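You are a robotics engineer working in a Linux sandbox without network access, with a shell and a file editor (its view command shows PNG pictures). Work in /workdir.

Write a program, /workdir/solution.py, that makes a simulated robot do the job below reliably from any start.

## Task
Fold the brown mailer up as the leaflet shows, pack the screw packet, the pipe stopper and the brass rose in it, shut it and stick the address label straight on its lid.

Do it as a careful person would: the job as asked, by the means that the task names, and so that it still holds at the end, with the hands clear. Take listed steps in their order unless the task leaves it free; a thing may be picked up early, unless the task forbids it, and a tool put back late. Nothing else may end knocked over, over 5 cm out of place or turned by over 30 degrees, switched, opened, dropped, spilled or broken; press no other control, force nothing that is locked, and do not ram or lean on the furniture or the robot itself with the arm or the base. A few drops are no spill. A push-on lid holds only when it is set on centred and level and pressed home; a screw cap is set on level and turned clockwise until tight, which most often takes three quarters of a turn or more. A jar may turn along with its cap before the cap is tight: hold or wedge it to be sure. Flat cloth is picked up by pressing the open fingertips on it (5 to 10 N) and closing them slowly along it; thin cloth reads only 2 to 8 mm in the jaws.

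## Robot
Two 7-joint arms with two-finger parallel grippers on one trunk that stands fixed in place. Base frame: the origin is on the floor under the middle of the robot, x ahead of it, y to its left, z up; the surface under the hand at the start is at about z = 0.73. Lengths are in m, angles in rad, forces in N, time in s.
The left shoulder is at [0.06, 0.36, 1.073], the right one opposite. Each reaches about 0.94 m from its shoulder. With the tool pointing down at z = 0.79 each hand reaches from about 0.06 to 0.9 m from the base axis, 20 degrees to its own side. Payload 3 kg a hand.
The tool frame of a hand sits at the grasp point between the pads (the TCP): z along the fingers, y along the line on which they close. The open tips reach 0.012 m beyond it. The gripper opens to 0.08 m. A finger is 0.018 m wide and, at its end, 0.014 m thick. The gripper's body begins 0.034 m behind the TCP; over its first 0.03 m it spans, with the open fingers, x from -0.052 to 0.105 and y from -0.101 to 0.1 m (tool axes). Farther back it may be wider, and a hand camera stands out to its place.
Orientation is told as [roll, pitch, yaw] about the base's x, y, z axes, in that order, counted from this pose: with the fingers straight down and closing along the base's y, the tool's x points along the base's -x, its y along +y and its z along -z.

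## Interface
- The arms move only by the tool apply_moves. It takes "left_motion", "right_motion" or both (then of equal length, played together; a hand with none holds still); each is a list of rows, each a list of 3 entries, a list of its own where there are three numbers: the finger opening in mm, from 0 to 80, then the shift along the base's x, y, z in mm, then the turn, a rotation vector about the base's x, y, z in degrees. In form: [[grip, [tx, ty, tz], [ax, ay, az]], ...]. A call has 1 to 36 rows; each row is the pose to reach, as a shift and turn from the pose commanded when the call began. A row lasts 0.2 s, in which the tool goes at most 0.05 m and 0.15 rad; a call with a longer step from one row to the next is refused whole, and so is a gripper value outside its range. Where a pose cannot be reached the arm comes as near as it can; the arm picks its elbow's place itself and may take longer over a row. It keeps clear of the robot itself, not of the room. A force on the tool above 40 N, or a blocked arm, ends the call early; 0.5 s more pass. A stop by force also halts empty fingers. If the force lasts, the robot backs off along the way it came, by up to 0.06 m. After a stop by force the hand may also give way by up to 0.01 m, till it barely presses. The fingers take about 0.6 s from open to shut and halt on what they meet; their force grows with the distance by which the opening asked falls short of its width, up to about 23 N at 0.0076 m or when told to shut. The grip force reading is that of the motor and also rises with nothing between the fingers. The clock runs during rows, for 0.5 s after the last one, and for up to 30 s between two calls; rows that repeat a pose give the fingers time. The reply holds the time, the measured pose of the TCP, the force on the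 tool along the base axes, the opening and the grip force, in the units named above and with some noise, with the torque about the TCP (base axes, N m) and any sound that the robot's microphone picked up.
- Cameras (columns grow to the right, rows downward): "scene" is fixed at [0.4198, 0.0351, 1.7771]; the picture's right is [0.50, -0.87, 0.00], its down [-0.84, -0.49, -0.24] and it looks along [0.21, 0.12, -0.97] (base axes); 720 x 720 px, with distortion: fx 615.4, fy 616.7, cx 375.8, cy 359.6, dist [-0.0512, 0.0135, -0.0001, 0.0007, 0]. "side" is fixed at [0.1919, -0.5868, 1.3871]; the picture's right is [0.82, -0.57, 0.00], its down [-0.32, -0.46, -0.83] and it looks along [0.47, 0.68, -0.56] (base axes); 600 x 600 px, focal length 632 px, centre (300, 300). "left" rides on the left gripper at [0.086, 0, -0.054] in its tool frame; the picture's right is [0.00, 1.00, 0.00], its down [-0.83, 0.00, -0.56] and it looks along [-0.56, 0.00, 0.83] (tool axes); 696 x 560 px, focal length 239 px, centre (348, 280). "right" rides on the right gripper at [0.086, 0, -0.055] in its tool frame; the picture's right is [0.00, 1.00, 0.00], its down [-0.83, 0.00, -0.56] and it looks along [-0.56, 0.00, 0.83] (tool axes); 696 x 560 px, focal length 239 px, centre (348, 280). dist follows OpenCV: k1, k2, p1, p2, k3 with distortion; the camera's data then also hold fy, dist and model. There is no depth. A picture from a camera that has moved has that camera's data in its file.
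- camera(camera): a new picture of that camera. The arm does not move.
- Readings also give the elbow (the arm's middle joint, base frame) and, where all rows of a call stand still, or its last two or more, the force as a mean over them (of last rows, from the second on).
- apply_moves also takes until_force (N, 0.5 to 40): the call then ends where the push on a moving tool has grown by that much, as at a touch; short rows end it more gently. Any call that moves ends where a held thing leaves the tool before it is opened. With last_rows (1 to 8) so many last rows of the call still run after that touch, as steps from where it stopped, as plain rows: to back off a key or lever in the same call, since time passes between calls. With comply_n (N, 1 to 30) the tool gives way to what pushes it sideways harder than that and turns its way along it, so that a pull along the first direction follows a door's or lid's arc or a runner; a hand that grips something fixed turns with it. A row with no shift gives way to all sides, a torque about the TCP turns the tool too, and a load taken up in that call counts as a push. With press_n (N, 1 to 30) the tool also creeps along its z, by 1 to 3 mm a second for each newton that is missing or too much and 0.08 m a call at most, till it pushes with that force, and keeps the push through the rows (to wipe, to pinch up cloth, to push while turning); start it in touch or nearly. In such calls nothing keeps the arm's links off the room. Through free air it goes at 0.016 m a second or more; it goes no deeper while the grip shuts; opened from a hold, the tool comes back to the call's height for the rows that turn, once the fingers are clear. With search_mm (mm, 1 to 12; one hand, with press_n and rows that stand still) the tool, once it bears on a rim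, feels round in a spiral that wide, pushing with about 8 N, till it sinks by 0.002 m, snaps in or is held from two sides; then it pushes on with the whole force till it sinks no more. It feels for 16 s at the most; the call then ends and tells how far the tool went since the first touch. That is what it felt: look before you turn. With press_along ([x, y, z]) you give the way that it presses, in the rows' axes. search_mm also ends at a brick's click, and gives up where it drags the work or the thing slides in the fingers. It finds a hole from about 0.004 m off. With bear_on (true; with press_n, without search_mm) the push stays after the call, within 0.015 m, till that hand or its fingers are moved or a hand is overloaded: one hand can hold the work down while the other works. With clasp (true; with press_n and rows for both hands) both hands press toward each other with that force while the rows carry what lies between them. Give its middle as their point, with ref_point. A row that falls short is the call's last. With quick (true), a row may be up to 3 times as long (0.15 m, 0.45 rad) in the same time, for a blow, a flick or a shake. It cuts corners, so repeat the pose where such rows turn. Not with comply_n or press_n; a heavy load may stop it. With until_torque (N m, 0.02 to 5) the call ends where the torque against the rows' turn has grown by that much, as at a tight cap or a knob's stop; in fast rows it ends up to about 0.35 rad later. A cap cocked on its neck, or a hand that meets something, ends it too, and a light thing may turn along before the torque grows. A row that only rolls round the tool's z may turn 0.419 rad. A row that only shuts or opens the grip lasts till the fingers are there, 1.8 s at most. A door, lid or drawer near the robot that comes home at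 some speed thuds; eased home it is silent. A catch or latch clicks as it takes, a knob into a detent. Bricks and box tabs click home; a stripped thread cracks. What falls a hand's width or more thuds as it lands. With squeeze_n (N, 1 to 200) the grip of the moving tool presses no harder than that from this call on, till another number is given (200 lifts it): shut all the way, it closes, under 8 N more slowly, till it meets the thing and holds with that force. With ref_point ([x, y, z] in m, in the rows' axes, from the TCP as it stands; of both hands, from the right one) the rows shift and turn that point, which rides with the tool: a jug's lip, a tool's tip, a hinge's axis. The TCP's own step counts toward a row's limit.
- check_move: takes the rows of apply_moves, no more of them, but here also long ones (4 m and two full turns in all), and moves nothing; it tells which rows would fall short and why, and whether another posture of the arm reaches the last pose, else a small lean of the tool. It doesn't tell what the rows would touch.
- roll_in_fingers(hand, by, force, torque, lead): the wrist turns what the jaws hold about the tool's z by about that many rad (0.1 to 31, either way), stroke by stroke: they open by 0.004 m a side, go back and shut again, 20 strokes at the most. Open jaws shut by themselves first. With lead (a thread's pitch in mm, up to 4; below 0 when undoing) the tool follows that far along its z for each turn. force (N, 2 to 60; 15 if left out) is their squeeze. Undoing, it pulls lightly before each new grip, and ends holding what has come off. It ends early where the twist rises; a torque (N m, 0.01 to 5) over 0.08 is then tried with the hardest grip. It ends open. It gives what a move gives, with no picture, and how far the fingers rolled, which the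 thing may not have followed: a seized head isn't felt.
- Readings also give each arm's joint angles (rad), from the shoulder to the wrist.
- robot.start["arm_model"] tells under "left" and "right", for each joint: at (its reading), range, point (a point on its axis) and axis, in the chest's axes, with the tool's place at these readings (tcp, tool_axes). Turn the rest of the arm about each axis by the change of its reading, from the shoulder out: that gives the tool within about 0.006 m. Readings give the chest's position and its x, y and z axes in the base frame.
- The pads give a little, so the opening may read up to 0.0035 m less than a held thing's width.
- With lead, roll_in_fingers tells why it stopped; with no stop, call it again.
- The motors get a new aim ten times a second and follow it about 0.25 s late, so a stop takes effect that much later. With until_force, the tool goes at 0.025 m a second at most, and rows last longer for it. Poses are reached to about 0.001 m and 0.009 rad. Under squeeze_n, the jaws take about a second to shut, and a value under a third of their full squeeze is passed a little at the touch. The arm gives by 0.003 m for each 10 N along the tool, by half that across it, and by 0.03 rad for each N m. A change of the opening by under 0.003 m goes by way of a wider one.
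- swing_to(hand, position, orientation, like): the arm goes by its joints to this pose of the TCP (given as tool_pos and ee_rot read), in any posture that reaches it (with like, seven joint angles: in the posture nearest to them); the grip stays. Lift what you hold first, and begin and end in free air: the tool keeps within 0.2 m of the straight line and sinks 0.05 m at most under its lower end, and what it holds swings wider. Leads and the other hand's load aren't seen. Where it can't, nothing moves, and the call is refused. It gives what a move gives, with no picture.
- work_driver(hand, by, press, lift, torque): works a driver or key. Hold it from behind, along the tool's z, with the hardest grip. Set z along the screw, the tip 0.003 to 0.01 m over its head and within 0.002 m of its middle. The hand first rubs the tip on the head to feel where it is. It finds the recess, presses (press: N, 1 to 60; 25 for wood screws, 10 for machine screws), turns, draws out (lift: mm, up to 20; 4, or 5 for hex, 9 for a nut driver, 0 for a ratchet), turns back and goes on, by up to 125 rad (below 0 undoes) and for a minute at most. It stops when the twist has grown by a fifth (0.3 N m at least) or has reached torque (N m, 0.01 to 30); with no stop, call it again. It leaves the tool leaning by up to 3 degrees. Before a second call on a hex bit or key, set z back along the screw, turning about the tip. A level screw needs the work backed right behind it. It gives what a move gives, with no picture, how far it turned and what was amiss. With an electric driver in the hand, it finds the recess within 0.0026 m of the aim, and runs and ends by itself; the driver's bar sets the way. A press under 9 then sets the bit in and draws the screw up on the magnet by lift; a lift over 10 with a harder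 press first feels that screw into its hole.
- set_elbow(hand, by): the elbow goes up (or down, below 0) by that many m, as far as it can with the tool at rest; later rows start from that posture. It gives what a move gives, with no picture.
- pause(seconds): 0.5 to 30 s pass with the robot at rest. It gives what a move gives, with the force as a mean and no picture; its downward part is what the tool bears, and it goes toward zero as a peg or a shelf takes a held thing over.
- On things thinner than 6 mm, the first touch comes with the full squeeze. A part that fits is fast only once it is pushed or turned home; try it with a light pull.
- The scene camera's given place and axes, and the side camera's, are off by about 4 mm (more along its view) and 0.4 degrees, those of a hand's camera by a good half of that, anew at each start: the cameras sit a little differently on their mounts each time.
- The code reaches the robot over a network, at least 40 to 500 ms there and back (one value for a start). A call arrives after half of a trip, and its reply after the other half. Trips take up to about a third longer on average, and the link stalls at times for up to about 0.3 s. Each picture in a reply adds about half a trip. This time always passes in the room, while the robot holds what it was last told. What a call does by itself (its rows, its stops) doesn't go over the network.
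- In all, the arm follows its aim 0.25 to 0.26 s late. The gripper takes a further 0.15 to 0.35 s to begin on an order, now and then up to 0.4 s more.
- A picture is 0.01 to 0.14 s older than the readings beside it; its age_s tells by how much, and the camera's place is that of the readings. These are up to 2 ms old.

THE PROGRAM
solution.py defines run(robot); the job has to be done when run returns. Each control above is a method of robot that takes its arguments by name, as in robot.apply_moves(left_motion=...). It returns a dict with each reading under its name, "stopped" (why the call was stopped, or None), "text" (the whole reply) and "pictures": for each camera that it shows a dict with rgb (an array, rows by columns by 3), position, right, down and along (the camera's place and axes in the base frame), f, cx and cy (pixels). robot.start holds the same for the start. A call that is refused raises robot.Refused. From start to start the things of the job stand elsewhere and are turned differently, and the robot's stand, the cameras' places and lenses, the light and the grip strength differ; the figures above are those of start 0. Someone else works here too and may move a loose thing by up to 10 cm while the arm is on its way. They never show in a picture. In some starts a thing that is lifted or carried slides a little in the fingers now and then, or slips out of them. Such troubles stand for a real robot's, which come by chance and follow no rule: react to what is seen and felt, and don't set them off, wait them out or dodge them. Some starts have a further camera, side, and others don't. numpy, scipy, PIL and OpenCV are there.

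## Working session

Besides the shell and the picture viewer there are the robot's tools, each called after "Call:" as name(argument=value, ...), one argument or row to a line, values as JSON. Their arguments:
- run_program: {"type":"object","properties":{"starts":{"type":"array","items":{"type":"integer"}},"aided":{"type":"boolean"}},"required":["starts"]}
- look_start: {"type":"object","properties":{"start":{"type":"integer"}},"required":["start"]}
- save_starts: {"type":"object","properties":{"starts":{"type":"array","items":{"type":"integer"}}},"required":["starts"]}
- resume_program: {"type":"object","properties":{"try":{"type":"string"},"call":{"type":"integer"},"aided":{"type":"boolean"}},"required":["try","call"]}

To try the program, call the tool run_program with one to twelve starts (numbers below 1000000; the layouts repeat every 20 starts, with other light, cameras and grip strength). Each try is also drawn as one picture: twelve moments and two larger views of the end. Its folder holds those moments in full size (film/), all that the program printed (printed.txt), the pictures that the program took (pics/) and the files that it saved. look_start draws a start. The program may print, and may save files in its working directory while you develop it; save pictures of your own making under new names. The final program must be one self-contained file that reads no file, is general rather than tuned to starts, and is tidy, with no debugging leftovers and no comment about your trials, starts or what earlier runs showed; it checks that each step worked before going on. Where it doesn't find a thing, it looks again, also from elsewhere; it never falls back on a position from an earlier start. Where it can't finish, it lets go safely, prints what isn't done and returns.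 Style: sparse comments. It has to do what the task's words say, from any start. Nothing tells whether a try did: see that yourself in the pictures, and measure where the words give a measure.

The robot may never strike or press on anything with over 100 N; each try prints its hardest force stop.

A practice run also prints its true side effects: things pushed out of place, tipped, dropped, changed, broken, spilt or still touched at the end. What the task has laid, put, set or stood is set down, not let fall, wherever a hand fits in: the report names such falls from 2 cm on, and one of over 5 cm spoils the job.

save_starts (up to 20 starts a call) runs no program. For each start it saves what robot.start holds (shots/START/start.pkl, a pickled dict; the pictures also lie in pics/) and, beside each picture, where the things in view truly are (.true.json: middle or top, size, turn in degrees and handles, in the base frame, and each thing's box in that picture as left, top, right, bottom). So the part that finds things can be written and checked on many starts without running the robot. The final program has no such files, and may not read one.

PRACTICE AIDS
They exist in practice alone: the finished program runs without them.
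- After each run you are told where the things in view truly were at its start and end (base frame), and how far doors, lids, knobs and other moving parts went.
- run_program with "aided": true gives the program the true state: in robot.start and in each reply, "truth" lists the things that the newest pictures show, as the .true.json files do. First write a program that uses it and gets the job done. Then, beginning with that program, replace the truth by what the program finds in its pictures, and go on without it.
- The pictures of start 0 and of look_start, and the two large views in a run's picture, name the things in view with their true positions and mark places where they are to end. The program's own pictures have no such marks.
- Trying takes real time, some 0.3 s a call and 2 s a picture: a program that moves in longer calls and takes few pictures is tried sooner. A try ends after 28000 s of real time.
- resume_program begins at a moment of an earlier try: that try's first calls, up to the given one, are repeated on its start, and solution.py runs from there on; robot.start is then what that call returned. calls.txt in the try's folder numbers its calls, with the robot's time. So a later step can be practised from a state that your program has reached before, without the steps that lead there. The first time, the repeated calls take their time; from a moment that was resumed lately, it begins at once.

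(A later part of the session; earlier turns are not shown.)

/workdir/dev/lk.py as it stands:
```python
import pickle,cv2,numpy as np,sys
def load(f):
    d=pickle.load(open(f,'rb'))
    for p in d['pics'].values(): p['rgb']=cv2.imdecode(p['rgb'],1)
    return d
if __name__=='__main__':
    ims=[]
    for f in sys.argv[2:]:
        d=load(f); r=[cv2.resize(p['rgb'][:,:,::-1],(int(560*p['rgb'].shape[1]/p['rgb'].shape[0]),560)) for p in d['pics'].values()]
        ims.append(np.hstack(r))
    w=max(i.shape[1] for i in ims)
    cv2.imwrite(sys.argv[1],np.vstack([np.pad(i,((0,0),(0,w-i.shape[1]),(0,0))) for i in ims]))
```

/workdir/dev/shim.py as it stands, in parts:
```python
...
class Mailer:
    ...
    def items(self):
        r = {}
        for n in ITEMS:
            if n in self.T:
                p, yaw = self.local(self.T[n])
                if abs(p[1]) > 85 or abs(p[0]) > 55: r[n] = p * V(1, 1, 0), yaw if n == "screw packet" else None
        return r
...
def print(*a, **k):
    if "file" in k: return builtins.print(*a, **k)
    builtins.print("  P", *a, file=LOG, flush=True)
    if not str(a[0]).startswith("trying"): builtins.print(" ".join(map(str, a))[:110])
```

```bash
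cd /workdir && python3 dev/lk.py /tmp/a.png runs/080_start6/look29.pkl runs/080_start6/look30.pkl runs/080_start6/look31.pkl; python3 - <<'E'
import sys; sys.path.insert(0,'dev')
from lk import *
for r in (6,36):
  import glob
  for f in sorted(glob.glob(f'runs/080_start{r}/look*.pkl'))[-12:]:
    d=load(f); print(r,f[-10:],d['step'],{n[13:]:round(t['now']) for n,t in d['truth'].items() if 'now' in t and any(k in n for k in('tuck','lid','front wall','back wall'))})
E
```

```text
6 look21.pkl pack brass rose {'right lid wing': 1, 'left lid wing': 0, 'tuck flap': 34, 'lid': 1}
6 look22.pkl pack brass rose {'right lid wing': 1, 'tuck flap': 34, 'lid': 1, 'left lid wing': 0}
6 look23.pkl pack pipe stopper {'right lid wing': 1, 'left lid wing': 0, 'tuck flap': 34, 'lid': 1}
6 look24.pkl pack pipe stopper {'right lid wing': 1, 'tuck flap': 34, 'lid': 1, 'back wall': 83}
6 look25.pkl pack screw packet {'right lid wing': 1, 'left lid wing': 0, 'tuck flap': 34, 'lid': 1}
6 look26.pkl pack screw packet {'right lid wing': 1, 'left lid wing': 0}
6 look27.pkl pack screw packet {'right lid wing': 1, 'left lid wing': 0}
6 look28.pkl fold_wing left {'right lid wing': 1, 'left lid wing': 88}
6 look29.pkl fold_wing right {'left lid wing': 88, 'right lid wing': 88}
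6 look30.pkl shut {'right lid wing': 88, 'left lid wing': 88}
6 look31.pkl shut {'left lid wing': 88, 'right lid wing': 88}
6 look32.pkl shut {'right lid wing': 88, 'left lid wing': 88}
36 look22.pkl pack pipe stopper {'right lid wing': 1, 'left lid wing': 0}
36 look23.pkl pack screw packet {'right lid wing': 1, 'left lid wing': 0, 'tuck flap': 34, 'lid': 1}
36 look24.pkl pack screw packet {'right lid wing': 1}
36 look25.pkl pack screw packet {'right lid wing': 1, 'left lid wing': 0}
36 look26.pkl pack screw packet {'right lid wing': 1, 'left lid wing': 0, 'tuck flap': 34, 'lid': 1}
36 look27.pkl pack screw packet {'right lid wing': 1}
36 look28.pkl pack screw packet {'right lid wing': 1, 'left lid wing': 0}
36 look29.pkl fold_wing left {'right lid wing': 1, 'left lid wing': 88}
36 look30.pkl fold_wing right {'left lid wing': 88, 'right lid wing': 91}
36 look31.pkl shut {'right lid wing': 91, 'left lid wing': 88}
36 look32.pkl shut {'left lid wing': 88, 'right lid wing': 91}
36 look33.pkl shut {'left lid wing': 88, 'right lid wing': 91}
```

View /tmp/a.png

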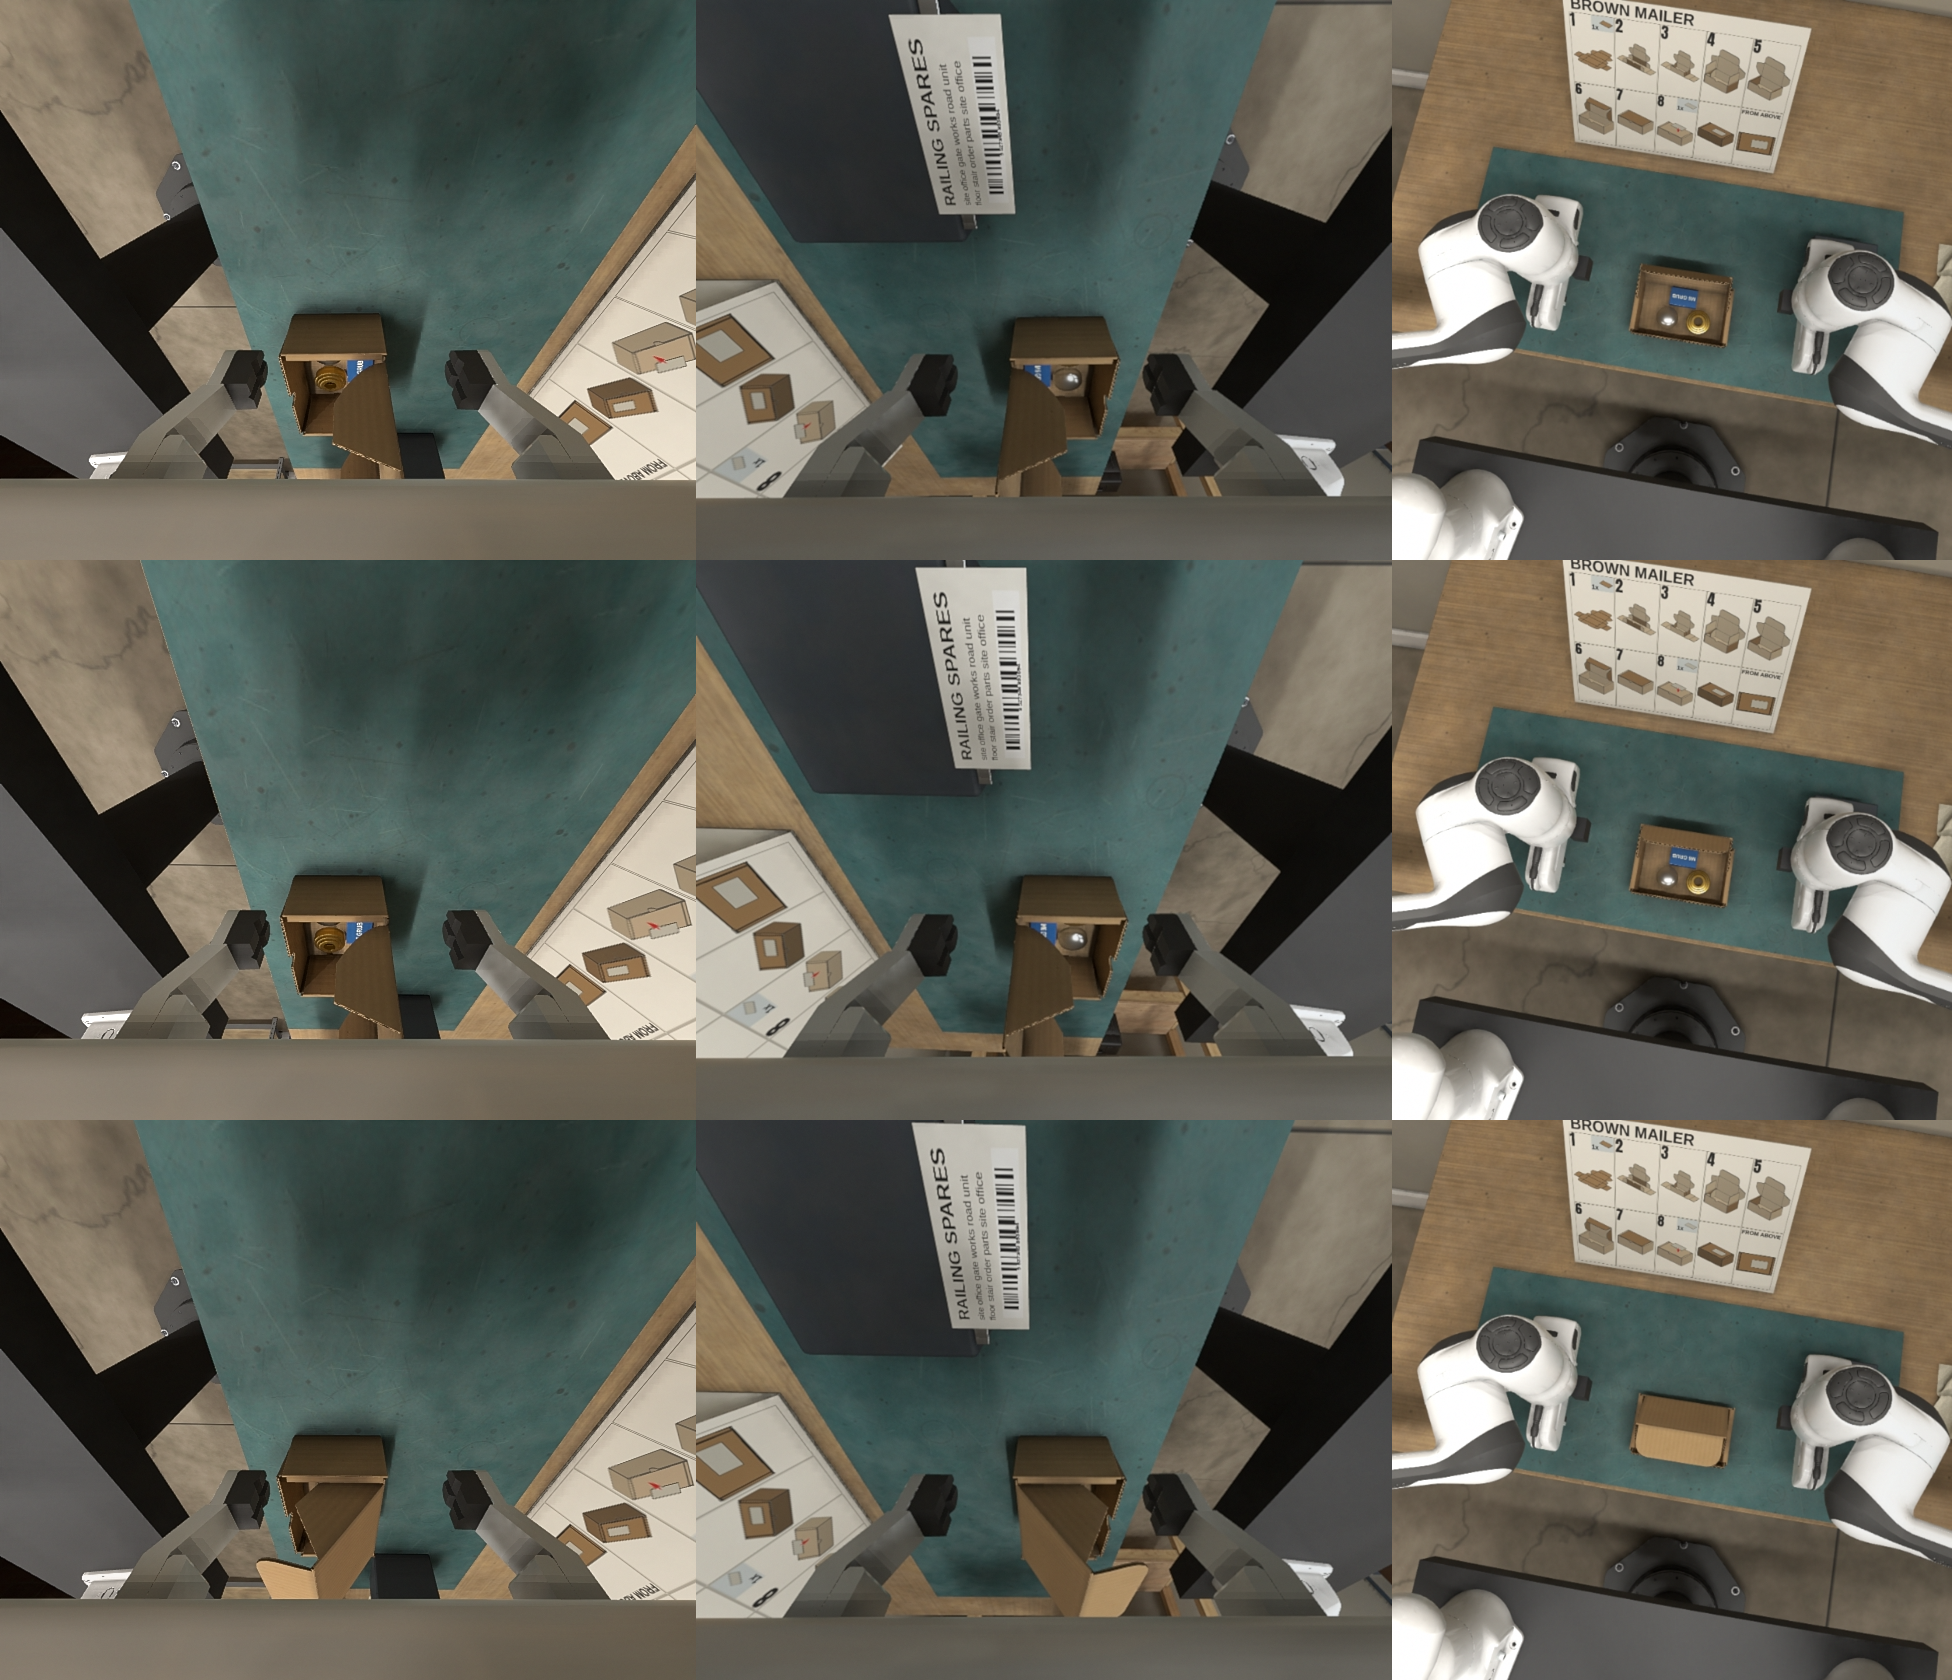

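```bash
cd /workdir && for s in 4 25 0; do echo "=== $s"; sed -n '/^lock_side right/,$p' runs/080_start$s/moves.txt | sed 's/ stops so far.*N$//; s/ stops so far[^|]*//' | cut -c1-200 | head -19; done
```

```text
=== 4
lock_side right
lock_side:478 t397 c1 |L [-49.4,70.5,93.7] d[-2,0,1] F[0,0,-1] w30 e1.12 q2.3,-1.6,1.0,-0.1 |R [-9.4,-200.8,130.1] d[-1,1,0] F[0,0,0] w62 e1.26 q2.4,-1.2,1.0,1.0
lock_side:479 t400 c1 |L [-50.2,53.9,25.3] d[-1,-2,1] F[-1,0,0] w3 e1.10 q2.2,-1.7,1.0,-0.0 |r [-9.4,-200.7,130.1] d[-1,1,0] F[0,0,-1] w62
lock_side:bear t402 c1 |L [-50.1,52.6,25.3] d[-1,-1,-4] F[-1,4,9] w3 e1.09 q2.2,-1.7,1.0,-0.0 |r [-9.5,-200.8,130.2] d[-1,1,0] F[0,0,0] w62
lock_side:bear t403 c1 |L [-50.3,52.5,25.3] d[-2,1,-6] F[0,2,13] w3 e1.09 q2.2,-1.7,1.0,-0.0 |r [-9.5,-200.7,130.2] d[-1,1,0] F[0,-1,0] w62
crease_inner:440 t405 c1 |l [-50.3,52.5,25.2] d[-2,1,-6] F[0,-3,13] w3 |R [-21.3,-225.6,69.5] d[-1,-2,0] F[0,0,0] w0 e1.24 q2.5,-1.3,0.9,1.1
pry:252 t407 c1 |l [-50.3,52.5,25.2] d[-2,0,-6] F[0,4,14] w3 |R [-21.6,-224.7,3.0] d[0,-1,-1] F[1,1,1] w0 e1.21 q2.4,-1.5,0.9,1.1
seat:247 t408 c1 |l [-50.3,52.5,25.2] d[-2,0,-6] F[-1,0,14] w3 |R [-21.7,-224.7,2.8] d[0,-1,-2] F[1,0,5] w0 e1.21 q2.4,-1.5,0.9,1.1
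seat:247 t410 c1 |l [-50.3,52.5,25.2] d[-2,1,-6] F[0,-2,13] w3 |R [-21.6,-224.8,2.8] d[0,-1,-2] F[-2,1,6] w0 e1.21 q2.4,-1.5,0.9,1.1
seat:247 t411 c1 |l [-50.4,52.5,25.1] d[-1,0,-6] F[1,-1,14] w3 |R [-21.5,-224.7,2.6] d[-1,-1,-3] F[0,-1,8] w0 e1.21 q2.4,-1.5,0.9,1.1
seat:247 t412 c1 |l [-50.4,52.5,25.1] d[-1,0,-6] F[-1,0,12] w3 |R [-21.4,-224.8,2.5] d[-1,-1,-4] F[-2,1,11] w0 e1.21 q2.4,-1.5,0.9,1.1
seat:247 t414 c1 |l [-50.4,52.5,25.1] d[-1,1,-6] F[0,-2,13] w3 |R [-21.4,-224.7,2.5] d[-1,-1,-4] F[0,3,10] w0 e1.20 q2.4,-1.5,0.9,1.1
seat:247 t415 c1 |l [-50.4,52.5,25.1] d[-1,1,-6] F[0,-2,12] w3 |R [-21.5,-224.8,2.5] d[-1,-1,-5] F[0,2,13] w0 e1.20 q2.4,-1.5,0.9,1.1
pry:254 t417 c1 |l [-50.4,52.6,25.1] d[-1,0,-6] F[1,-2,13] w3 |R [-21.5,-224.8,2.5] d[0,0,-4] F[-1,-3,14] w0 e1.21 q2.4,-1.5,0.9,1.1
seat:247 t418 c1 |l [-50.4,52.6,25.0] d[-1,0,-6] F[0,-2,13] w3 |R [-21.4,-224.7,2.5] d[0,0,-5] F[-1,-2,14] w0 e1.21 q2.4,-1.5,0.9,1.1
seat:247 t419 c1 |l [-50.4,52.7,25.0] d[-1,0,-6] F[0,1,14] w3 |R [-21.3,-224.6,2.5] d[0,0,-6] F[-2,-2,14] w0 e1.21 q2.4,-1.5,0.9,1.1
seat:247 t421 c1 |l [-50.4,52.7,25.0] d[-1,0,-6] F[1,-2,12] w3 |R [-21.2,-224.5,2.3] d[0,0,-6] F[0,-3,16] w0 e1.21 q2.4,-1.5,0.9,1.1
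seat:247 t422 c1 |l [-50.4,52.7,25.0] d[-1,0,-6] F[-1,4,12] w3 |R [-21.2,-224.5,2.2] d[0,0,-7] F[0,-1,18] w0 e1.21 q2.4,-1.5,0.9,1.1
seat:247 t423 c1 |l [-50.4,52.8,24.9] d[-1,0,-6] F[0,1,13] w3 |R [-21.2,-224.4,2.1] d[0,0,-7] F[0,-1,19] w0 e1.21 q2.4,-1.5,0.9,1.1
=== 25
lock_side right
lock_side:478 t429 c1 |L [-52.2,68.3,96.0] d[1,2,-1] F[0,0,0] w30 e1.13 q2.2,-1.5,1.0,-0.1 |R [-10.2,-200.3,129.6] d[0,0,0] F[0,1,0] w62 e1.30 q2.5,-1.0,0.9,1.0
lock_side:479 t432 c1 |L [-51.5,51.3,26.2] d[0,1,0] F[0,1,-1] w3 e1.09 q2.1,-1.6,1.0,-0.1 |r [-9.9,-199.6,129.8] d[0,0,0] F[-1,1,1] w62
lock_side:bear t434 c1 |L [-51.5,51.1,26.0] d[0,1,-5] F[-1,2,11] w3 e1.09 q2.1,-1.6,1.0,-0.1 |r [-10.1,-199.6,129.9] d[0,0,0] F[0,0,0] w62
lock_side:bear t435 c1 |L [-51.6,51.1,26.0] d[0,2,-7] F[0,-2,14] w3 e1.09 q2.2,-1.6,1.0,-0.1 |r [-10.1,-199.6,129.9] d[0,0,0] F[0,0,0] w62
crease_inner:440 t436 c1 |l [-51.7,51.2,26.0] d[0,2,-7] F[1,-3,14] w3 |R [-22.7,-226.9,70.5] d[1,-1,-1] F[1,0,0] w0 e1.28 q2.5,-1.2,0.8,1.0
pry:252 t439 c1 |l [-51.6,51.2,26.0] d[0,1,-7] F[0,2,12] w3 |R [-22.0,-225.1,3.1] d[0,-1,-1] F[-2,1,3] w0 e1.24 q2.4,-1.4,0.7,1.1
seat:247 t440 c1 |l [-51.8,51.2,25.9] d[0,2,-6] F[-1,3,13] w3 |R [-22.0,-225.1,3.0] d[0,-1,-2] F[-5,-1,7] w0 e1.24 q2.4,-1.4,0.7,1.1
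seat:247 t441 c1 |l [-51.8,51.2,25.9] d[0,2,-6] F[0,3,12] w3 |R [-22.0,-225.0,2.8] d[0,-1,-2] F[-2,-1,8] w0 e1.24 q2.4,-1.4,0.7,1.1
seat:247 t443 c1 |l [-51.8,51.3,25.9] d[0,1,-6] F[0,-2,12] w3 |R [-21.9,-225.0,2.8] d[0,-1,-3] F[-2,0,9] w0 e1.24 q2.4,-1.4,0.7,1.1
seat:247 t444 c1 |l [-51.8,51.3,25.9] d[0,1,-6] F[1,-3,11] w3 |R [-21.9,-225.0,2.6] d[0,-1,-4] F[-3,-1,11] w0 e1.24 q2.4,-1.4,0.7,1.1
seat:247 t445 c1 |l [-51.8,51.3,25.9] d[0,1,-6] F[1,-3,11] w3 |R [-21.9,-225.0,2.6] d[0,-1,-4] F[-2,-1,11] w0 e1.24 q2.4,-1.4,0.7,1.1
seat:247 t446 c1 |l [-51.8,51.3,25.9] d[0,1,-6] F[2,-3,12] w3 |R [-21.7,-224.8,2.3] d[0,-1,-5] F[-4,-1,14] w0 e1.24 q2.4,-1.4,0.7,1.1
pry:254 t448 c1 |l [-51.8,51.3,25.8] d[0,1,-6] F[0,-1,14] w3 |R [-21.7,-224.7,2.3] d[0,0,-4] F[-2,-3,14] w0 e1.24 q2.4,-1.4,0.7,1.1
seat:247 t449 c1 |l [-51.7,51.4,25.8] d[0,1,-6] F[1,0,13] w3 |R [-21.7,-224.6,2.1] d[1,0,-5] F[-4,-6,17] w0 e1.24 q2.4,-1.4,0.7,1.1
seat:247 t451 c1 |l [-51.6,51.5,25.8] d[0,1,-6] F[-2,4,13] w3 |R [-21.6,-224.6,2.1] d[0,0,-5] F[-3,-3,17] w0 e1.24 q2.4,-1.4,0.7,1.1
  ! seat:247 stopped in row 3 (right hand): the force on the tool passed its limit at 40 N (the readings are from after the stop); the commanded pose is now the measured one [[-22, -229, 1]]
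seat:247 t452 c1 |l [-51.5,52.9,25.9] d[0,0,0] F[0,0,-1] w3 |R [-22.1,-229.4,0.6] d[0,0,0] F[1,0,0] w7 e1.24 q2.4,-1.4,0.7,1.1
  P trying again: stopped in row 3 (right hand): the force on the tool passed its limit at 40 N (the readings are from after the stop); the commanded pose is now the measured one
=== 0
lock_side right
lock_side:478 t445 c1 |L [-51.8,69.2,96.0] d[0,1,-1] F[0,0,0] w30 e1.15 q2.2,-1.4,0.9,-0.3 |R [-10.7,-199.3,130.2] d[1,-1,0] F[0,0,0] w62 e1.30 q2.3,-0.9,0.9,0.9
lock_side:479 t449 c1 |L [-51.2,50.8,26.6] d[0,1,-1] F[-1,0,0] w3 e1.12 q2.1,-1.5,0.9,-0.2 |r [-10.5,-199.3,130.3] d[1,-1,0] F[0,0,0] w62
lock_side:bear t450 c1 |L [-51.0,50.8,26.4] d[-1,1,-5] F[-2,3,11] w3 e1.12 q2.1,-1.5,0.9,-0.2 |r [-10.7,-199.3,130.4] d[1,-1,0] F[0,0,1] w62
lock_side:bear t451 c1 |L [-51.0,50.8,26.4] d[-1,2,-7] F[0,0,14] w3 e1.12 q2.1,-1.5,0.9,-0.2 |r [-10.7,-199.3,130.4] d[1,-1,0] F[1,0,-1] w62
crease_inner:440 t452 c1 |l [-51.0,50.8,26.4] d[-1,2,-7] F[0,0,13] w3 |R [-23.8,-227.1,71.6] d[2,0,-2] F[-1,0,0] w0 e1.28 q2.4,-1.1,0.8,1.0
pry:252 t455 c1 |l [-51.0,50.8,26.4] d[-1,2,-7] F[0,1,14] w3 |R [-23.1,-226.1,2.5] d[1,0,-1] F[0,0,0] w0 e1.24 q2.3,-1.2,0.7,1.1
seat:247 t456 c1 |l [-51.0,50.8,26.4] d[-1,2,-7] F[-1,-1,13] w3 |R [-22.7,-226.1,1.3] d[1,0,0] F[0,0,0] w0 e1.24 q2.3,-1.2,0.7,1.1
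pry:254 t458 c1 |l [-51.0,50.8,26.4] d[-1,2,-7] F[0,0,12] w3 |R [-22.6,-224.7,1.3] d[0,0,0] F[0,-3,0] w0 e1.24 q2.3,-1.2,0.7,1.1
pry:258 t460 c1 |l [-51.0,52.3,26.3] d[-1,0,-6] F[-2,5,14] w3 |R [-22.4,-210.7,39.7] d[0,1,-1] F[-1,-6,3] w0 e1.27 q2.3,-1.1,0.7,1.0
stand_up:266 t462 c1 |l [-51.0,52.3,26.3] d[-1,1,-6] F[0,3,12] w3 |R [-22.9,-227.4,3.3] d[1,0,-1] F[0,1,0] w0 e1.24 q2.3,-1.2,0.7,1.0
stand_up:268 t467 c1 |l [-50.9,52.3,26.3] d[-1,0,-6] F[0,4,13] w3 |R [-22.4,-204.1,47.8] d[0,1,0] F[0,-3,1] w0 e1.27 q2.3,-1.1,0.7,1.0
crease_inner:443 t472 c1 |l [-50.7,52.1,26.3] d[-1,1,-6] F[1,3,13] w3 |R [-10.0,-135.0,38.8] d[0,-1,0] F[0,-1,1] w0 e1.25 q2.2,-1.1,0.8,1.1
crease_inner:445 t479 c1 |l [-50.8,51.9,26.2] d[-1,1,-6] F[0,2,13] w3 |R [-9.7,-169.6,100.6] d[0,0,-1] F[1,0,1] w76 e1.29 q2.3,-1.0,0.8,1.0
  look16 lock_side right t479 c1 rwt=58 riw=13 d[3,1] y-2
lift_outer:451 t483 c1 |l [-53.0,51.1,26.2] d[-1,1,-6] F[1,-1,14] w3 |R [-8.9,-150.4,31.0] d[1,-3,-1] F[-1,3,0] w2 e1.25 q2.2,-1.1,0.8,1.1
lift_outer:452 t489 c1 |l [-52.8,51.2,27.0] d[-2,1,-7] F[1,2,15] w3 |R [-8.3,-94.0,95.5] d[0,0,-1] F[-1,-1,-3] w2 e1.27 q2.2,-1.0,0.9,1.1
lift_outer:453 t492 c1 |l [-53.3,49.9,25.4] d[-1,2,-6] F[0,-2,12] w3 |R [-8.7,-134.0,76.8] d[1,0,-1] F[-1,0,0] w62 e1.27 q2.2,-1.0,0.8,1.1
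lift_outer:454 t493 c1 |l [-53.3,50.0,25.4] d[-1,2,-6] F[1,-1,11] w3 |R [-8.4,-188.0,125.9] d[-2,-2,-1] F[0,0,0] w76 e1.30 q2.3,-0.9,0.9,0.9
```

```bash
cd /workdir && sed -n '/^fold_ears right/,$p' runs/080_start1/moves.txt | sed 's/ stops so far.*N$//; s/ stops so far[^|]*//' | sed 's/|[lr] \[[^|]*//' | cut -c1-190 | head -64
```

```text
fold_ears right
fold_ears:425 t221 c0 |L [0.5,162.1,130.2] d[0,0,0] F[0,0,0] w70 e1.11 q2.6,-1.5,1.2,-0.1 |R [10.0,-179.6,129.2] d[0,0,1] F[-1,0,0] w0 e1.29 q2.7,-1.1,0.9,-0.4
hold_down:194 t224 c0 |L [-0.6,161.5,4.8] d[1,0,-3] F[-1,1,8] w70 e1.09 q2.6,-1.8,1.0,-0.1 
hold_down:bear t226 c0 |L [-0.6,161.4,4.5] d[0,1,-9] F[-2,2,24] w70 e1.09 q2.6,-1.8,1.0,-0.1 
fold_ear:404 t229 c0 |R [37.1,-131.8,10.9] d[1,1,2] F[0,0,0] w80 e1.16 q2.5,-1.6,0.5,-0.4
fold_ear:407 t234 c0 |R [-0.6,-57.9,29.3] d[1,0,1] F[0,0,0] w52 e1.12 q2.6,-2.0,1.1,1.4
fold_ear:408 t238 c0 |R [28.5,-23.7,28.2] d[1,-1,1] F[0,-1,1] w52 e1.11 q2.5,-1.9,1.3,1.7
fold_ear:410 t244 c0 |R [-2.0,-124.9,90.0] d[2,0,0] F[-1,1,0] w52 e1.17 q2.7,-1.5,1.2,0.9
fold_ear:406 t250 c0 |R [-88.5,-118.3,10.3] d[-1,0,0] F[1,0,0] w0 e1.34 q2.9,0.7,-0.4,-0.7
fold_ear:407 t255 c0 |R [-13.3,-93.5,25.5] d[0,0,1] F[-1,-2,0] w0 e1.35 q2.7,0.8,-0.0,-0.1
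fold_ear:408 t258 c0 |R [-30.7,-64.0,24.9] d[1,0,1] F[0,0,0] w0 e1.34 q2.7,0.7,0.0,0.2
fold_ear:410 t265 c0 |R [-1.4,-124.5,88.2] d[1,-1,2] F[0,1,0] w0 e1.39 q2.8,0.1,0.3,-0.1
square_walls:416 t272 c0 |R [6.4,-111.1,114.6] d[0,-1,0] F[1,-1,1] w78 e1.37 q2.9,-0.0,0.2,-1.2
square_walls:418 t279 c0 |R [-64.7,-59.9,40.7] d[1,0,1] F[-2,0,1] w0 e1.36 q2.7,1.3,0.2,-1.9
square_walls:420 t281 c0 |R [-0.1,-167.2,108.7] d[0,-3,1] F[0,0,1] w0 e1.40 q2.9,0.3,0.3,-1.5
fold_ears:432 t282 c0 |L [-1.5,162.8,28.9] d[1,-1,1] F[0,0,0] w70 e1.10 q2.6,-1.7,1.1,-0.1 
park:204 t284 c0 |L [19.8,199.6,150.4] d[0,0,0] F[0,0,1] w80 e1.18 q2.6,-1.3,1.3,-0.2 |R [19.9,-198.9,147.5] d[0,-1,2] F[0,0,0] w80 e1.40 q2.8,-0.2,0.5,-1.1
  swing right
  look8 fold_ears right t288 c0 rbe=84 bw~86 l~0 rfe?85 d[-2,8] y1
lock_side left
  ! lock_side:483 a pose was out of reach [[-11, 200, 130], [72, -129, 90]]
lock_side:483 t293 c0 |L [-10.6,199.8,130.4] d[1,0,0] F[0,0,0] w62 e1.22 q2.7,-1.3,1.2,1.4 |R [71.8,-129.2,90.2] d[-77,-39,40] F[0,-9,23] w70 e1.36 q2.6,-0.9,0.5,-0.8
  P trying again: a pose was out of reach
back_out:219 t295 c0 |L [-10.2,199.2,178.4] d[0,1,-1] F[0,0,0] w76 e1.22 q2.7,-1.2,1.3,1.4 
back_out:219 t296 c0 |L [-10.2,199.1,139.5] d[0,1,0] F[-1,0,-1] w76 e1.22 q2.7,-1.3,1.2,1.4 
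back_out:219 t300 c0 |L [19.7,199.7,139.9] d[0,0,0] F[0,0,0] w76 e1.17 q2.6,-1.4,1.3,-0.2 
back_out:219 t302 c0 |R [63.9,-127.1,138.2] d[3,2,-1] F[0,1,1] w80 e1.39 q2.6,-0.3,0.5,-1.1
back_out:219 t304 c0 |R [64.7,-127.9,230.1] d[2,2,0] F[0,0,0] w80 e1.39 q2.6,0.2,0.7,-1.6
back_out:219 t306 c0 |R [18.0,-200.6,231.2] d[2,1,-1] F[1,1,1] w80 e1.38 q2.7,0.4,0.9,-1.5
park:204 t307 c0 |L [20.5,199.5,150.3] d[0,0,0] F[-1,0,1] w80 e1.18 q2.6,-1.3,1.3,-0.2 |R [16.2,-200.7,150.9] d[4,1,-1] F[1,-1,1] w80 e1.39 q2.8,0.4,0.6,-1.5
  swing right
  look9 lock_side left t311 c0 fw~84 d[-6,26] y1
lock_side left
lock_side:483 t316 c0 |L [-10.4,200.1,129.7] d[0,0,0] F[1,-1,1] w62 e1.22 q2.8,-1.3,1.2,1.4 |R [-5.9,-168.0,129.4] d[1,0,1] F[1,0,1] w70 e1.23 q2.8,-1.3,0.9,-0.3
hold_down:194 t319 c0 |R [-5.3,-167.8,4.8] d[0,0,-3] F[-1,-1,8] w70 e1.18 q2.6,-1.7,0.7,-0.1
hold_down:bear t321 c0 |R [-5.3,-167.7,4.5] d[0,-1,-8] F[-2,-4,26] w70 e1.18 q2.6,-1.7,0.7,-0.1
crease_inner:440 t323 c0 |L [-21.5,225.9,71.5] d[0,2,-2] F[0,0,0] w0 e1.21 q2.8,-1.5,1.1,1.4 
pry:252 t325 c0 |L [-21.9,225.5,1.6] d[0,0,0] F[0,0,0] w0 e1.18 q2.7,-1.8,1.0,1.5 
seat:247 t326 c0 |L [-21.9,225.5,1.7] d[0,0,0] F[0,0,-1] w0 e1.18 q2.7,-1.8,1.0,1.5 
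seat:247 t328 c0 |L [-21.9,225.5,1.7] d[0,0,-1] F[0,0,0] w0 e1.18 q2.7,-1.8,1.0,1.5 
seat:247 t329 c0 |L [-21.4,226.4,1.0] d[-1,0,0] F[0,1,0] w0 e1.18 q2.7,-1.8,1.0,1.5 
pry:254 t331 c0 |L [-21.9,224.1,0.9] d[0,0,0] F[-1,3,0] w0 e1.18 q2.7,-1.8,1.0,1.5 
pry:258 t334 c0 |L [-21.4,212.6,38.6] d[0,-1,0] F[0,5,1] w0 e1.19 q2.8,-1.6,1.0,1.5 
stand_up:266 t336 c0 |L [-22.7,226.8,2.5] d[1,1,0] F[1,0,0] w0 e1.18 q2.7,-1.7,1.0,1.5 
stand_up:268 t342 c0 |L [-22.5,206.2,47.8] d[0,0,0] F[1,3,1] w0 e1.20 q2.8,-1.6,1.0,1.5 
crease_inner:443 t346 c0 |L [-9.6,135.5,38.8] d[0,0,0] F[-1,1,2] w0 e1.19 q2.6,-1.6,1.1,1.6 
crease_inner:445 t354 c0 |L [-10.8,169.2,98.3] d[1,1,2] F[0,1,0] w76 e1.22 q2.7,-1.4,1.1,1.5 
  look10 lock_side left t354 c0 lwt=47 liw=25 rfe=89 d[1,0] y1
lift_outer:451 t358 c0 |L [-7.9,152.0,29.6] d[0,2,0] F[-1,-3,1] w3 e1.18 q2.6,-1.6,1.0,1.6 
lift_outer:452 t365 c0 |L [-7.8,94.1,94.5] d[0,0,0] F[1,1,1] w3 e1.21 q2.6,-1.4,1.1,1.6 
lift_outer:453 t368 c0 |L [-7.0,134.3,75.9] d[-1,0,0] F[0,0,0] w62 e1.21 q2.6,-1.5,1.1,1.6 
lift_outer:454 t370 c0 |L [-10.3,188.7,123.7] d[0,1,1] F[0,0,1] w76 e1.22 q2.7,-1.3,1.2,1.4 
  look11 lock_side left t370 c0 low=38 liw=3 d[-1,1] y1
  ! roll_in:465 stopped in row 6 (left hand): the arm was blocked (arm near the robot's body); the commanded pose is now the measured one [[-9, 204, 113]]
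roll_in:465 t374 c0 |L [-9.0,204.2,113.2] d[0,0,0] F[0,0,0] w62 e1.35 q3.0,-0.6,0.1,0.6 
  P trying again: stopped in row 6 (left hand): the arm was blocked (arm near the robot's body); the commanded pose is now the measured one
back_out:219 t376 c0 |L [-10.0,224.2,155.4] d[-1,0,0] F[0,-1,0] w76 e1.33 q3.0,-0.6,0.4,0.6 
back_out:219 t377 c0 |L [-10.5,223.9,141.5] d[-1,0,-1] F[0,0,1] w76 e1.34 q3.0,-0.6,0.3,0.6 
back_out:219 t381 c0 |L [19.6,199.3,140.0] d[0,1,0] F[-1,-1,-1] w76 e1.34 q2.7,-0.9,0.8,-0.5 
back_out:219 t383 c0 |R [-5.1,-178.4,50.8] d[0,1,0] F[0,0,0] w80 e1.21 q2.7,-1.6,0.8,-0.2
back_out:219 t386 c0 |R [-5.5,-178.0,231.1] d[1,0,-1] F[-1,0,0] w80 e1.23 q2.8,-1.0,1.1,-0.4
back_out:219 t387 c0 |R [20.9,-199.0,230.4] d[-1,-1,0] F[0,0,1] w80 e1.27 q2.6,-1.0,1.2,-0.4
park:204 t389 c0 |L [19.5,199.4,150.3] d[0,1,0] F[0,0,1] w80 e1.34 q2.7,-0.9,0.8,-0.5 |R [20.1,-199.1,150.6] d[0,-1,-1] F[1,0,0] w80 e1.27 q2.7,-1.1,1.0,-0.4
  swing left
```

```bash
cd /workdir && cat dev/fake.py | head -70; python3 - <<'E'
import json,glob
for s in range(20):
    t=json.load(open(glob.glob(f'/workdir/shots/{s}/pics/*scene.true.json')[0]))
    t=t if isinstance(t,list) else t.get('things',t)
    m=[x for x in t if x['name']=='brown mailer'][0]; print(s,[round(1000*c) for c in m['centre'][:2]],round(m['yaw']+90),end=' | ')
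E
```

```text
import sys, pickle, json, glob, numpy as np, math, os
from scipy.spatial.transform import Rotation as Rot
sys.path.insert(0,'/workdir/dev'); import ik
DOWN = np.diag([-1.0, 1.0, -1.0])
class Fake:
    class Refused(Exception): pass
    def __init__(s, n, G):
        s.G=G; s.start=pickle.load(open(f'/workdir/shots/{n}/start.pkl','rb')); s.T={}
        for f in glob.glob(f'/workdir/shots/{n}/pics/*.true.json'):
            for t in json.load(open(f))['things']: s.T[t['name']]=t
        s.start['truth']=list(s.T.values()); s.r=dict(s.start); s.r['pictures']={}; s.calls=0; s.pics=0; s.poses=[]
    def apply_moves(s, **k):
        f=sys._getframe(4); fn=f.f_code.co_name; s.calls+=1; r=s.r=dict(s.r); r['stopped']=None; r['text']='click' if fn=='lock_side' else ''
        for h in ('left','right'):
            rows=k.get(h+'_motion')
            if not rows: continue
            assert len(rows)<=36
            p0=np.array(r[h+'_tool_pos']); R0=Rot.from_euler('xyz',r[h+'_ee_rot']); pp,RR=p0,R0
            for g,t,a in rows:
                assert 0<=g<=80,(fn,g)
                p=p0+np.array(t)/1000; R=Rot.from_rotvec(a,degrees=True)*R0
                assert np.linalg.norm(p-pp)<0.05 and (R*RR.inv()).magnitude()<0.15,(fn,f.f_lineno)
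                pp,RR=p,R; s.poses.append((f'{fn}:{f.f_lineno}',h,p,R.as_matrix()@DOWN,g))
            r[h+'_tool_pos']=p.tolist(); r[h+'_ee_rot']=R.as_euler('xyz').tolist(); r[h+'_gripper_width']=g/1000; r[h+'_elbow']=[0,0,1.2]
            st=s.G['STEP'][0]
            if st.startswith('pack') and g==0:
                n=st[5:]; w=s.G['ITEMS'][n][0]
                if fn=='pick': s.w=f.f_locals['width']
                r[h+'_gripper_width']=s.w/1000
        r['clock']+=0.2*len(rows or k.get('left_motion'))+0.85
        set=lambda n,a: s.T.setdefault('brown mailer '+n,{'name':'brown mailer '+n,'axis':[0,1,0]}).update(now=a)
        L=f.f_locals
        if fn=='raise_flap' and s.calls and 'stand' in getattr(s,'prev',''): set(L['name'],55)
        if fn=='raise_walls': s.after=[('front wall',85),('back wall',85)]
        if fn=='park':
            for n,a in getattr(s,'after',[]): set(n,a)
        if fn=='fold_ear': set(L['h']+(' back ear' if L['end']>0 else ' front ear'),85)
        if fn=='crease_inner': set(L['h']+' inner wall',80)
        if fn=='lift_outer': set(L['h']+' outer wall',42)
        if fn=='roll_in': set(L['h']+' outer wall',90)
        if fn=='fold_wing': set(L['h']+' lid wing',90)
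        if fn=='shut': s.after=[('lid',90)]
        if fn=='set_down': s.T['screw packet'].update(centre=(np.array(s.T['brown mailer']['centre'])+[.11,.29,0]).tolist(),yaw=-135)
        if fn=='pack' and L['name'] in L['M'].packed: s.T[L['name']]['centre']=s.T['brown mailer']['centre']
        if fn=='stick_label': s.T['address label']['centre']=(np.array(s.T['brown mailer']['centre'])+[0,-.022,.06]).tolist()
        if fn=='slide' and s.prev!='slide': s.T['brown mailer']['centre'][0]+=L['du']/1000
        s.prev=fn
        return r
    def pause(s,seconds):
        s.r['clock']+=seconds+0.4; return s.r
    def camera(s,camera):
        s.pics+=1; s.r['clock']+=0.6; return {**s.r,'text':'','truth':list(s.T.values())}
def dry(n, quiet=True):
    os.makedirs('/tmp/dry',exist_ok=True); os.chdir('/tmp/dry')
    G={}; exec(compile(open('/workdir/solution.py').read(),'solution.py','exec'),G)
    if quiet: G['print']=lambda *a,**k: print(*a) if not k and str(a[0]).startswith(('stop','done','try','  !')) else None
    r=Fake(n,G); G['run'](r); print(n,'calls',r.calls,'pics',r.pics,'t',round(r.r['clock'])); return r
def reach(r):
    q={h:np.array([-1.2,1.05,1.4,2.4,-1.3,1.15,-0.4]) for h in ('left','right')}; bad={}; on=False
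    for w,h,p,R,g in r.poses:
        on=on or not w.startswith('park')
        if not on: continue
        if w.startswith('park'): q[h]=np.array([-1.2,1.05,1.4,2.4,-1.3,1.15,-0.4]); q[h],e=ik.ik(h,q[h],p,R,25); continue
        q[h],e=ik.ik(h,q[h],p,R,8); lo,hi=np.array(ik.M[h]['range']).T; m=np.minimum(q[h]-lo,hi-q[h])
        if e>0.003 or m.min()<0.02: bad[w+h[0]]=max(bad.get(w+h[0],(0,0)),(round(e*1000),int(m.argmin())+1))
    print('  ',' '.join(f'{k}:{v[0]}/q{v[1]}' for k,v in bad.items()))
def clear(r):
    import model
    c=np.array(r.T['label feeder']['centre'])*1000 if 'label feeder' in r.T else np.array(r.T['address label']['centre'])*1000+[61,0,-38]
    g=lambda a,b,n: np.linspace(a,b,n)
0 [585, -14] 0 | 1 [388, -40] 0 | 2 [538, -140] 0 | 3 [435, -121] 0 | 4 [538, -40] 0 | 5 [491, -40] 0 | 6 [488, 60] 0 | 7 [488, -40] 0 | 8 [438, -40] 0 | 9 [538, -40] 0 | 10 [488, 10] 0 | 11 [443, -21] 8 | 12 [486, -77] 0 | 13 [488, 31] 0 | 14 [588, -40] 0 | 15 [388, 10] 0 | 16 [538, -140] 0 | 17 [488, -140] 0 | 18 [488, -40] 0 | 19 [588, -90] 0 | 
```

```bash
cd /workdir && cat dev/ik.py; sed -n 70,100p dev/fake.py; grep -n "def hand\|HAND\|hull" dev/model.py | head; sed -n 1,200p dev/model.py | head -90
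```

```text
import pickle, numpy as np
from scipy.spatial.transform import Rotation as Rot
M = pickle.load(open('/workdir/shots/8/start.pkl', 'rb'))['arm_model']
CH = np.array([0, 0, 1.073])
def fk(h, q):
    m = M[h]; R, t = np.eye(3), np.zeros(3); A, P = [], []
    for a, p, d in zip(np.array(m['axis']), np.array(m['point']), q - np.array(m['at'])):
        A.append(R @ a); P.append(R @ p + t + CH)
        r = Rot.from_rotvec(a * d).as_matrix(); t = t + R @ (p - r @ p); R = R @ r
    return R @ np.array(m['tcp']) + t + CH, R @ np.array(m['tool_axes']).T, np.array(A), np.array(P)
def ik(h, q, p, R, n=12):
    lo, hi = np.array(M[h]['range']).T
    for _ in range(n):
        p0, R0, A, P = fk(h, q)
        e = np.r_[p - p0, 0.3 * Rot.from_matrix(R @ R0.T).as_rotvec()]
        J = np.r_[np.cross(A, p0 - P).T, 0.3 * A.T]; Ji = J.T @ np.linalg.inv(J @ J.T + 1e-4 * np.eye(6))
        q = np.clip(q + Ji @ e + 0.02 * (np.eye(7) - Ji @ J) @ (((lo + hi) / 2 - q) / (hi - lo) * 3), lo, hi)
    return q, np.linalg.norm(e)
def follow(h, poses, xy, mat):
    q = np.array(M[h]['at']); out = []
    p0, R0, _, _ = fk(h, q); o0 = np.zeros(3)
    for P in poses:
        R = mat(P[1]); p = (np.array([*xy, 742]) + P[0] - 12 * R[:, 2]) / 1000
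        n = int(max(np.linalg.norm(p - p0) / 0.03, np.abs(P[1] - o0).max() / 10)) + 1
        for t in np.arange(1, n + 1) / n: q, e = ik(h, q, p0 + (p - p0) * t, mat(o0 + (P[1] - o0) * t), 6)
        p0, o0 = p, P[1]; out.append((q, e))
    return out
    g=lambda a,b,n: np.linspace(a,b,n)
    B={'feeder':np.array([(x,y,z) for x in g(-59,59,25) for y in g(-60,60,25) for z in g(-37,38,16) if abs(x)>58 or abs(y)>59 or z>37])+c,
       'label':np.array([(x,y,38) for x in g(-83,-59,7) for y in g(-40,40,17)])+c}
    bad={}
    for w,h,p,R,gr in r.poses:
        if h=='left' or w.startswith('take_label'): continue
        tip=p*1000+R[:,2]*12
        for n,Q in B.items():
            if np.linalg.norm(tip-c)>330: continue
            L=(Q-tip)@R
            for hn,(P,E) in model.hulls(gr).items():
                d=(L@E[:,:3].T+E[:,3]).max(1).min()
                if d<12: k=f'{w}/{hn}/{n}'; bad[k]=min(bad.get(k,99),round(d))
    print('   C',' '.join(f'{k}:{v}' for k,v in bad.items()))
if __name__=='__main__':
    for n in sys.argv[1:]: r=dry(int(n), len(sys.argv)>2); reach(r); clear(r)
37:def hull(*levels):
39:def hand(g):
42:        H[n + "tip"] = hull((0, -9, 9, s * g / 2, s * (g / 2 + 14)), (20, -9, 9, s * g / 2, s * (g / 2 + 15)))
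43:        H[n + "up"] = hull((16, -9, 9, s * (g / 2 + 2), s * (g / 2 + 14.5)), (46, -10.5, 10.5, s * (g / 2 + 2), s * (g / 2 + 26)))
44:    H["body"] = np.r_[hull((46, -17, 17, -101, 101), (105, -21, 21, -101, 101)), hull((80, -31, 31, -35, 35), (112, -31, 31, -35, 35))]
45:    H["block"] = hull((57, -52, -30, -15, 15), (95, -52, -30, -15, 15))
46:    H["cam"] = hull((54, 75, 113, -15, 15), (92, 75, 113, -15, 15))
47:    H["strut"] = hull((70, 80, 95, -6, 6), (115, 25, 40, -6, 6))
52:def hulls(g):
60:    for hn, (P, E) in hulls(g).items():
import sys, math, numpy as np, cv2
sys.path.insert(0, '/workdir/dev')
from base_old import rot, ori, V, X, Y, Z
def sym(h): return h + [(u, -v) for u, v in h[::-1]]
def mir(P, su, sv): return [(u * su, v * sv) for u, v in P]
EAR = [(54.5, 85), (108, 85), (108, 107), (92, 132), (54.5, 132)]
WING = [(113, 77), (203, 77), (186, 128), (156, 128), (142, 120), (132, 112), (123, 103), (117, 92)]
PAN = {"floor": (None, None, None, sym([(-51.4, 88.2), (51.4, 88.2)])),
       "front": ("floor", (-51.4, 0), Y, sym([(-110.5, 85), (-51.4, 85)])),
       "back": ("floor", (51.4, 0), -Y, sym([(51.4, 85), (110.3, 85)])),
       "lid": ("back", (110.3, 0), -Y, sym([(110.3, 77), (210, 77)])),
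       "tuck": ("lid", (210, 0), -Y, sym([(210, 73), (241, 73), (256, 66), (262.5, 51)]))}
for n, s in (("L", 1), ("R", -1)):
    PAN["fear" + n] = ("front", (0, 85 * s), X * s, mir(EAR, -1, s))
    PAN["bear" + n] = ("back", (0, 85 * s), X * s, mir(EAR, 1, s))
    PAN["wing" + n] = ("lid", (0, 77 * s), X * s, mir(WING, 1, s))
    PAN["outer" + n] = ("floor", (0, 88.2 * s), X * s, mir([(-53, 88.2), (53, 88.2), (53, 147.2), (-53, 147.2)], 1, s))
    PAN["top" + n] = ("outer" + n, (0, 147.2 * s), X * s, mir([(-48.5, 147.2), (48.5, 147.2), (48.5, 154), (-48.5, 154)], 1, s))
    PAN["inner" + n] = ("top" + n, (0, 154 * s), X * s, mir([(-48.5, 154), (48.5, 154), (45.5, 209.5), (-45.5, 209.5)], 1, s))
def frames(a):
    T = {}
    for n, (par, h, ax, P) in PAN.items():
        if par is None: T[n] = (np.eye(3), np.zeros(3)); continue
        R0, t0 = T[par]; R = rot(ax, a.get(n, 0)); h = V(*h, 1.5)
        T[n] = (R0 @ R, t0 + R0 @ (h - R @ h))
    return T
def fill(P, d=2.5):
    P = np.array(P, np.float32); out = []
    for a, b in zip(P, np.roll(P, -1, 0)):
        out += list(np.linspace(a, b, int(np.linalg.norm(b - a) / 1.5) + 2))
    for u in np.arange(P[:, 0].min(), P[:, 0].max(), d):
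        for v in np.arange(P[:, 1].min(), P[:, 1].max(), d):
            if cv2.pointPolygonTest(P, (float(u), float(v)), False) > 0: out.append((u, v))
    return np.c_[np.array(out), np.full(len(out), 1.5)]
PTS = {n: fill(p[3]) for n, p in PAN.items()}
from scipy.spatial import ConvexHull
def hull(*levels):
    return np.array([(x, y, -h) for h, x0, x1, y0, y1 in levels for x in (x0, x1) for y in (y0, y1)], float)
def hand(g):
    H = {}
    for n, s in (("f+", 1), ("f-", -1)):
        H[n + "tip"] = hull((0, -9, 9, s * g / 2, s * (g / 2 + 14)), (20, -9, 9, s * g / 2, s * (g / 2 + 15)))
        H[n + "up"] = hull((16, -9, 9, s * (g / 2 + 2), s * (g / 2 + 14.5)), (46, -10.5, 10.5, s * (g / 2 + 2), s * (g / 2 + 26)))
    H["body"] = np.r_[hull((46, -17, 17, -101, 101), (105, -21, 21, -101, 101)), hull((80, -31, 31, -35, 35), (112, -31, 31, -35, 35))]
    H["block"] = hull((57, -52, -30, -15, 15), (95, -52, -30, -15, 15))
    H["cam"] = hull((54, 75, 113, -15, 15), (92, 75, 113, -15, 15))
    H["strut"] = hull((70, 80, 95, -6, 6), (115, 25, 40, -6, 6))
    c = np.radians(np.arange(0, 360, 30))
    H["wrist"] = np.array([(r * math.cos(t), r * math.sin(t), -h) for t in c for r, h in ((44, 112), (52, 200), (50, 280))])
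    return H
_H = {}
def hulls(g):
    g = round(g)
    if g not in _H: _H[g] = {n: (P, ConvexHull(P).equations) for n, P in hand(g).items()}
    return _H[g]
def check(p, R, g, a, lim=6, extra=None):
    T = frames(a); out = []
    W = {n: PTS[n] @ T[n][0].T + T[n][1] for n in PAN}
    W.update(extra or {})
    for hn, (P, E) in hulls(g).items():
        z = (P @ R.T + p)[:, 2].min()
        if z < lim: out.append((z, hn, "board"))
        for n, Q in W.items():
            d = (((Q - p) @ R) @ E[:, :3].T + E[:, 3]).max(1).min() - 1.5
            if d < lim: out.append((d, hn, n))
    return " ".join(f"{h}/{n}:{d:.1f}" for d, h, n in sorted(out))
def cloud(p, R, g):
    rng = np.random.default_rng(0); out = []
    for P, E in hulls(g).values():
        i = ConvexHull(P).simplices; w = rng.dirichlet([.5] * 3, (len(i), 40))
        out.append(np.einsum('tkw,twd->tkd', w, P[i]).reshape(-1, 3))
    return np.concatenate(out) @ R.T + p
```

```bash
cd /workdir && for s in 0 1 3 4 6 11 25 34 35 36 37 39; do echo "$s: $(grep -h ' q[2-9]' runs/080_start$s/moves.txt | python3 -c "
import sys,re
o=[]
for l in sys.stdin:
    for m in re.finditer(r'\|([LR]) [^|]* e([\d.]+) q([\d.]+),([-\d.]+),([-\d.]+),([-\d.]+)',l):
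        if float(m[3])>=2.85 or float(m[5])<0.15: o.append(l.split()[0]+m[1]+' '+m[3]+'/'+m[5])
print('; '.join(dict.fromkeys(o))[:900])")"; done
```

```text
0: 
1: raise_walls:370R 2.9/0.7; fold_ear:406R 2.9/-0.4; fold_ear:407R 2.7/-0.0; fold_ear:408R 2.7/0.0; square_walls:416R 2.9/0.2; square_walls:420R 2.9/0.3; roll_in:465L 3.0/0.1; back_out:219L 3.0/0.4; back_out:219L 3.0/0.3
3: raise_flap:273R 2.9/0.5; raise_flap:280R 2.9/0.3; raise_walls:369R 2.9/0.5; raise_walls:370R 2.9/0.5; fold_ear:406R 3.0/-0.4; fold_ear:407R 2.8/-0.0; fold_ear:408R 2.8/-0.0; square_walls:418R 2.8/0.0; hold_down:194R 2.7/0.1; hold_down:bearR 2.7/0.1
4: 
6: 
11: 
25: 
34: 
35: raise_walls:370R 2.9/0.7
36: fold_wing:645L 2.0/0.1
37: 
39: 
```

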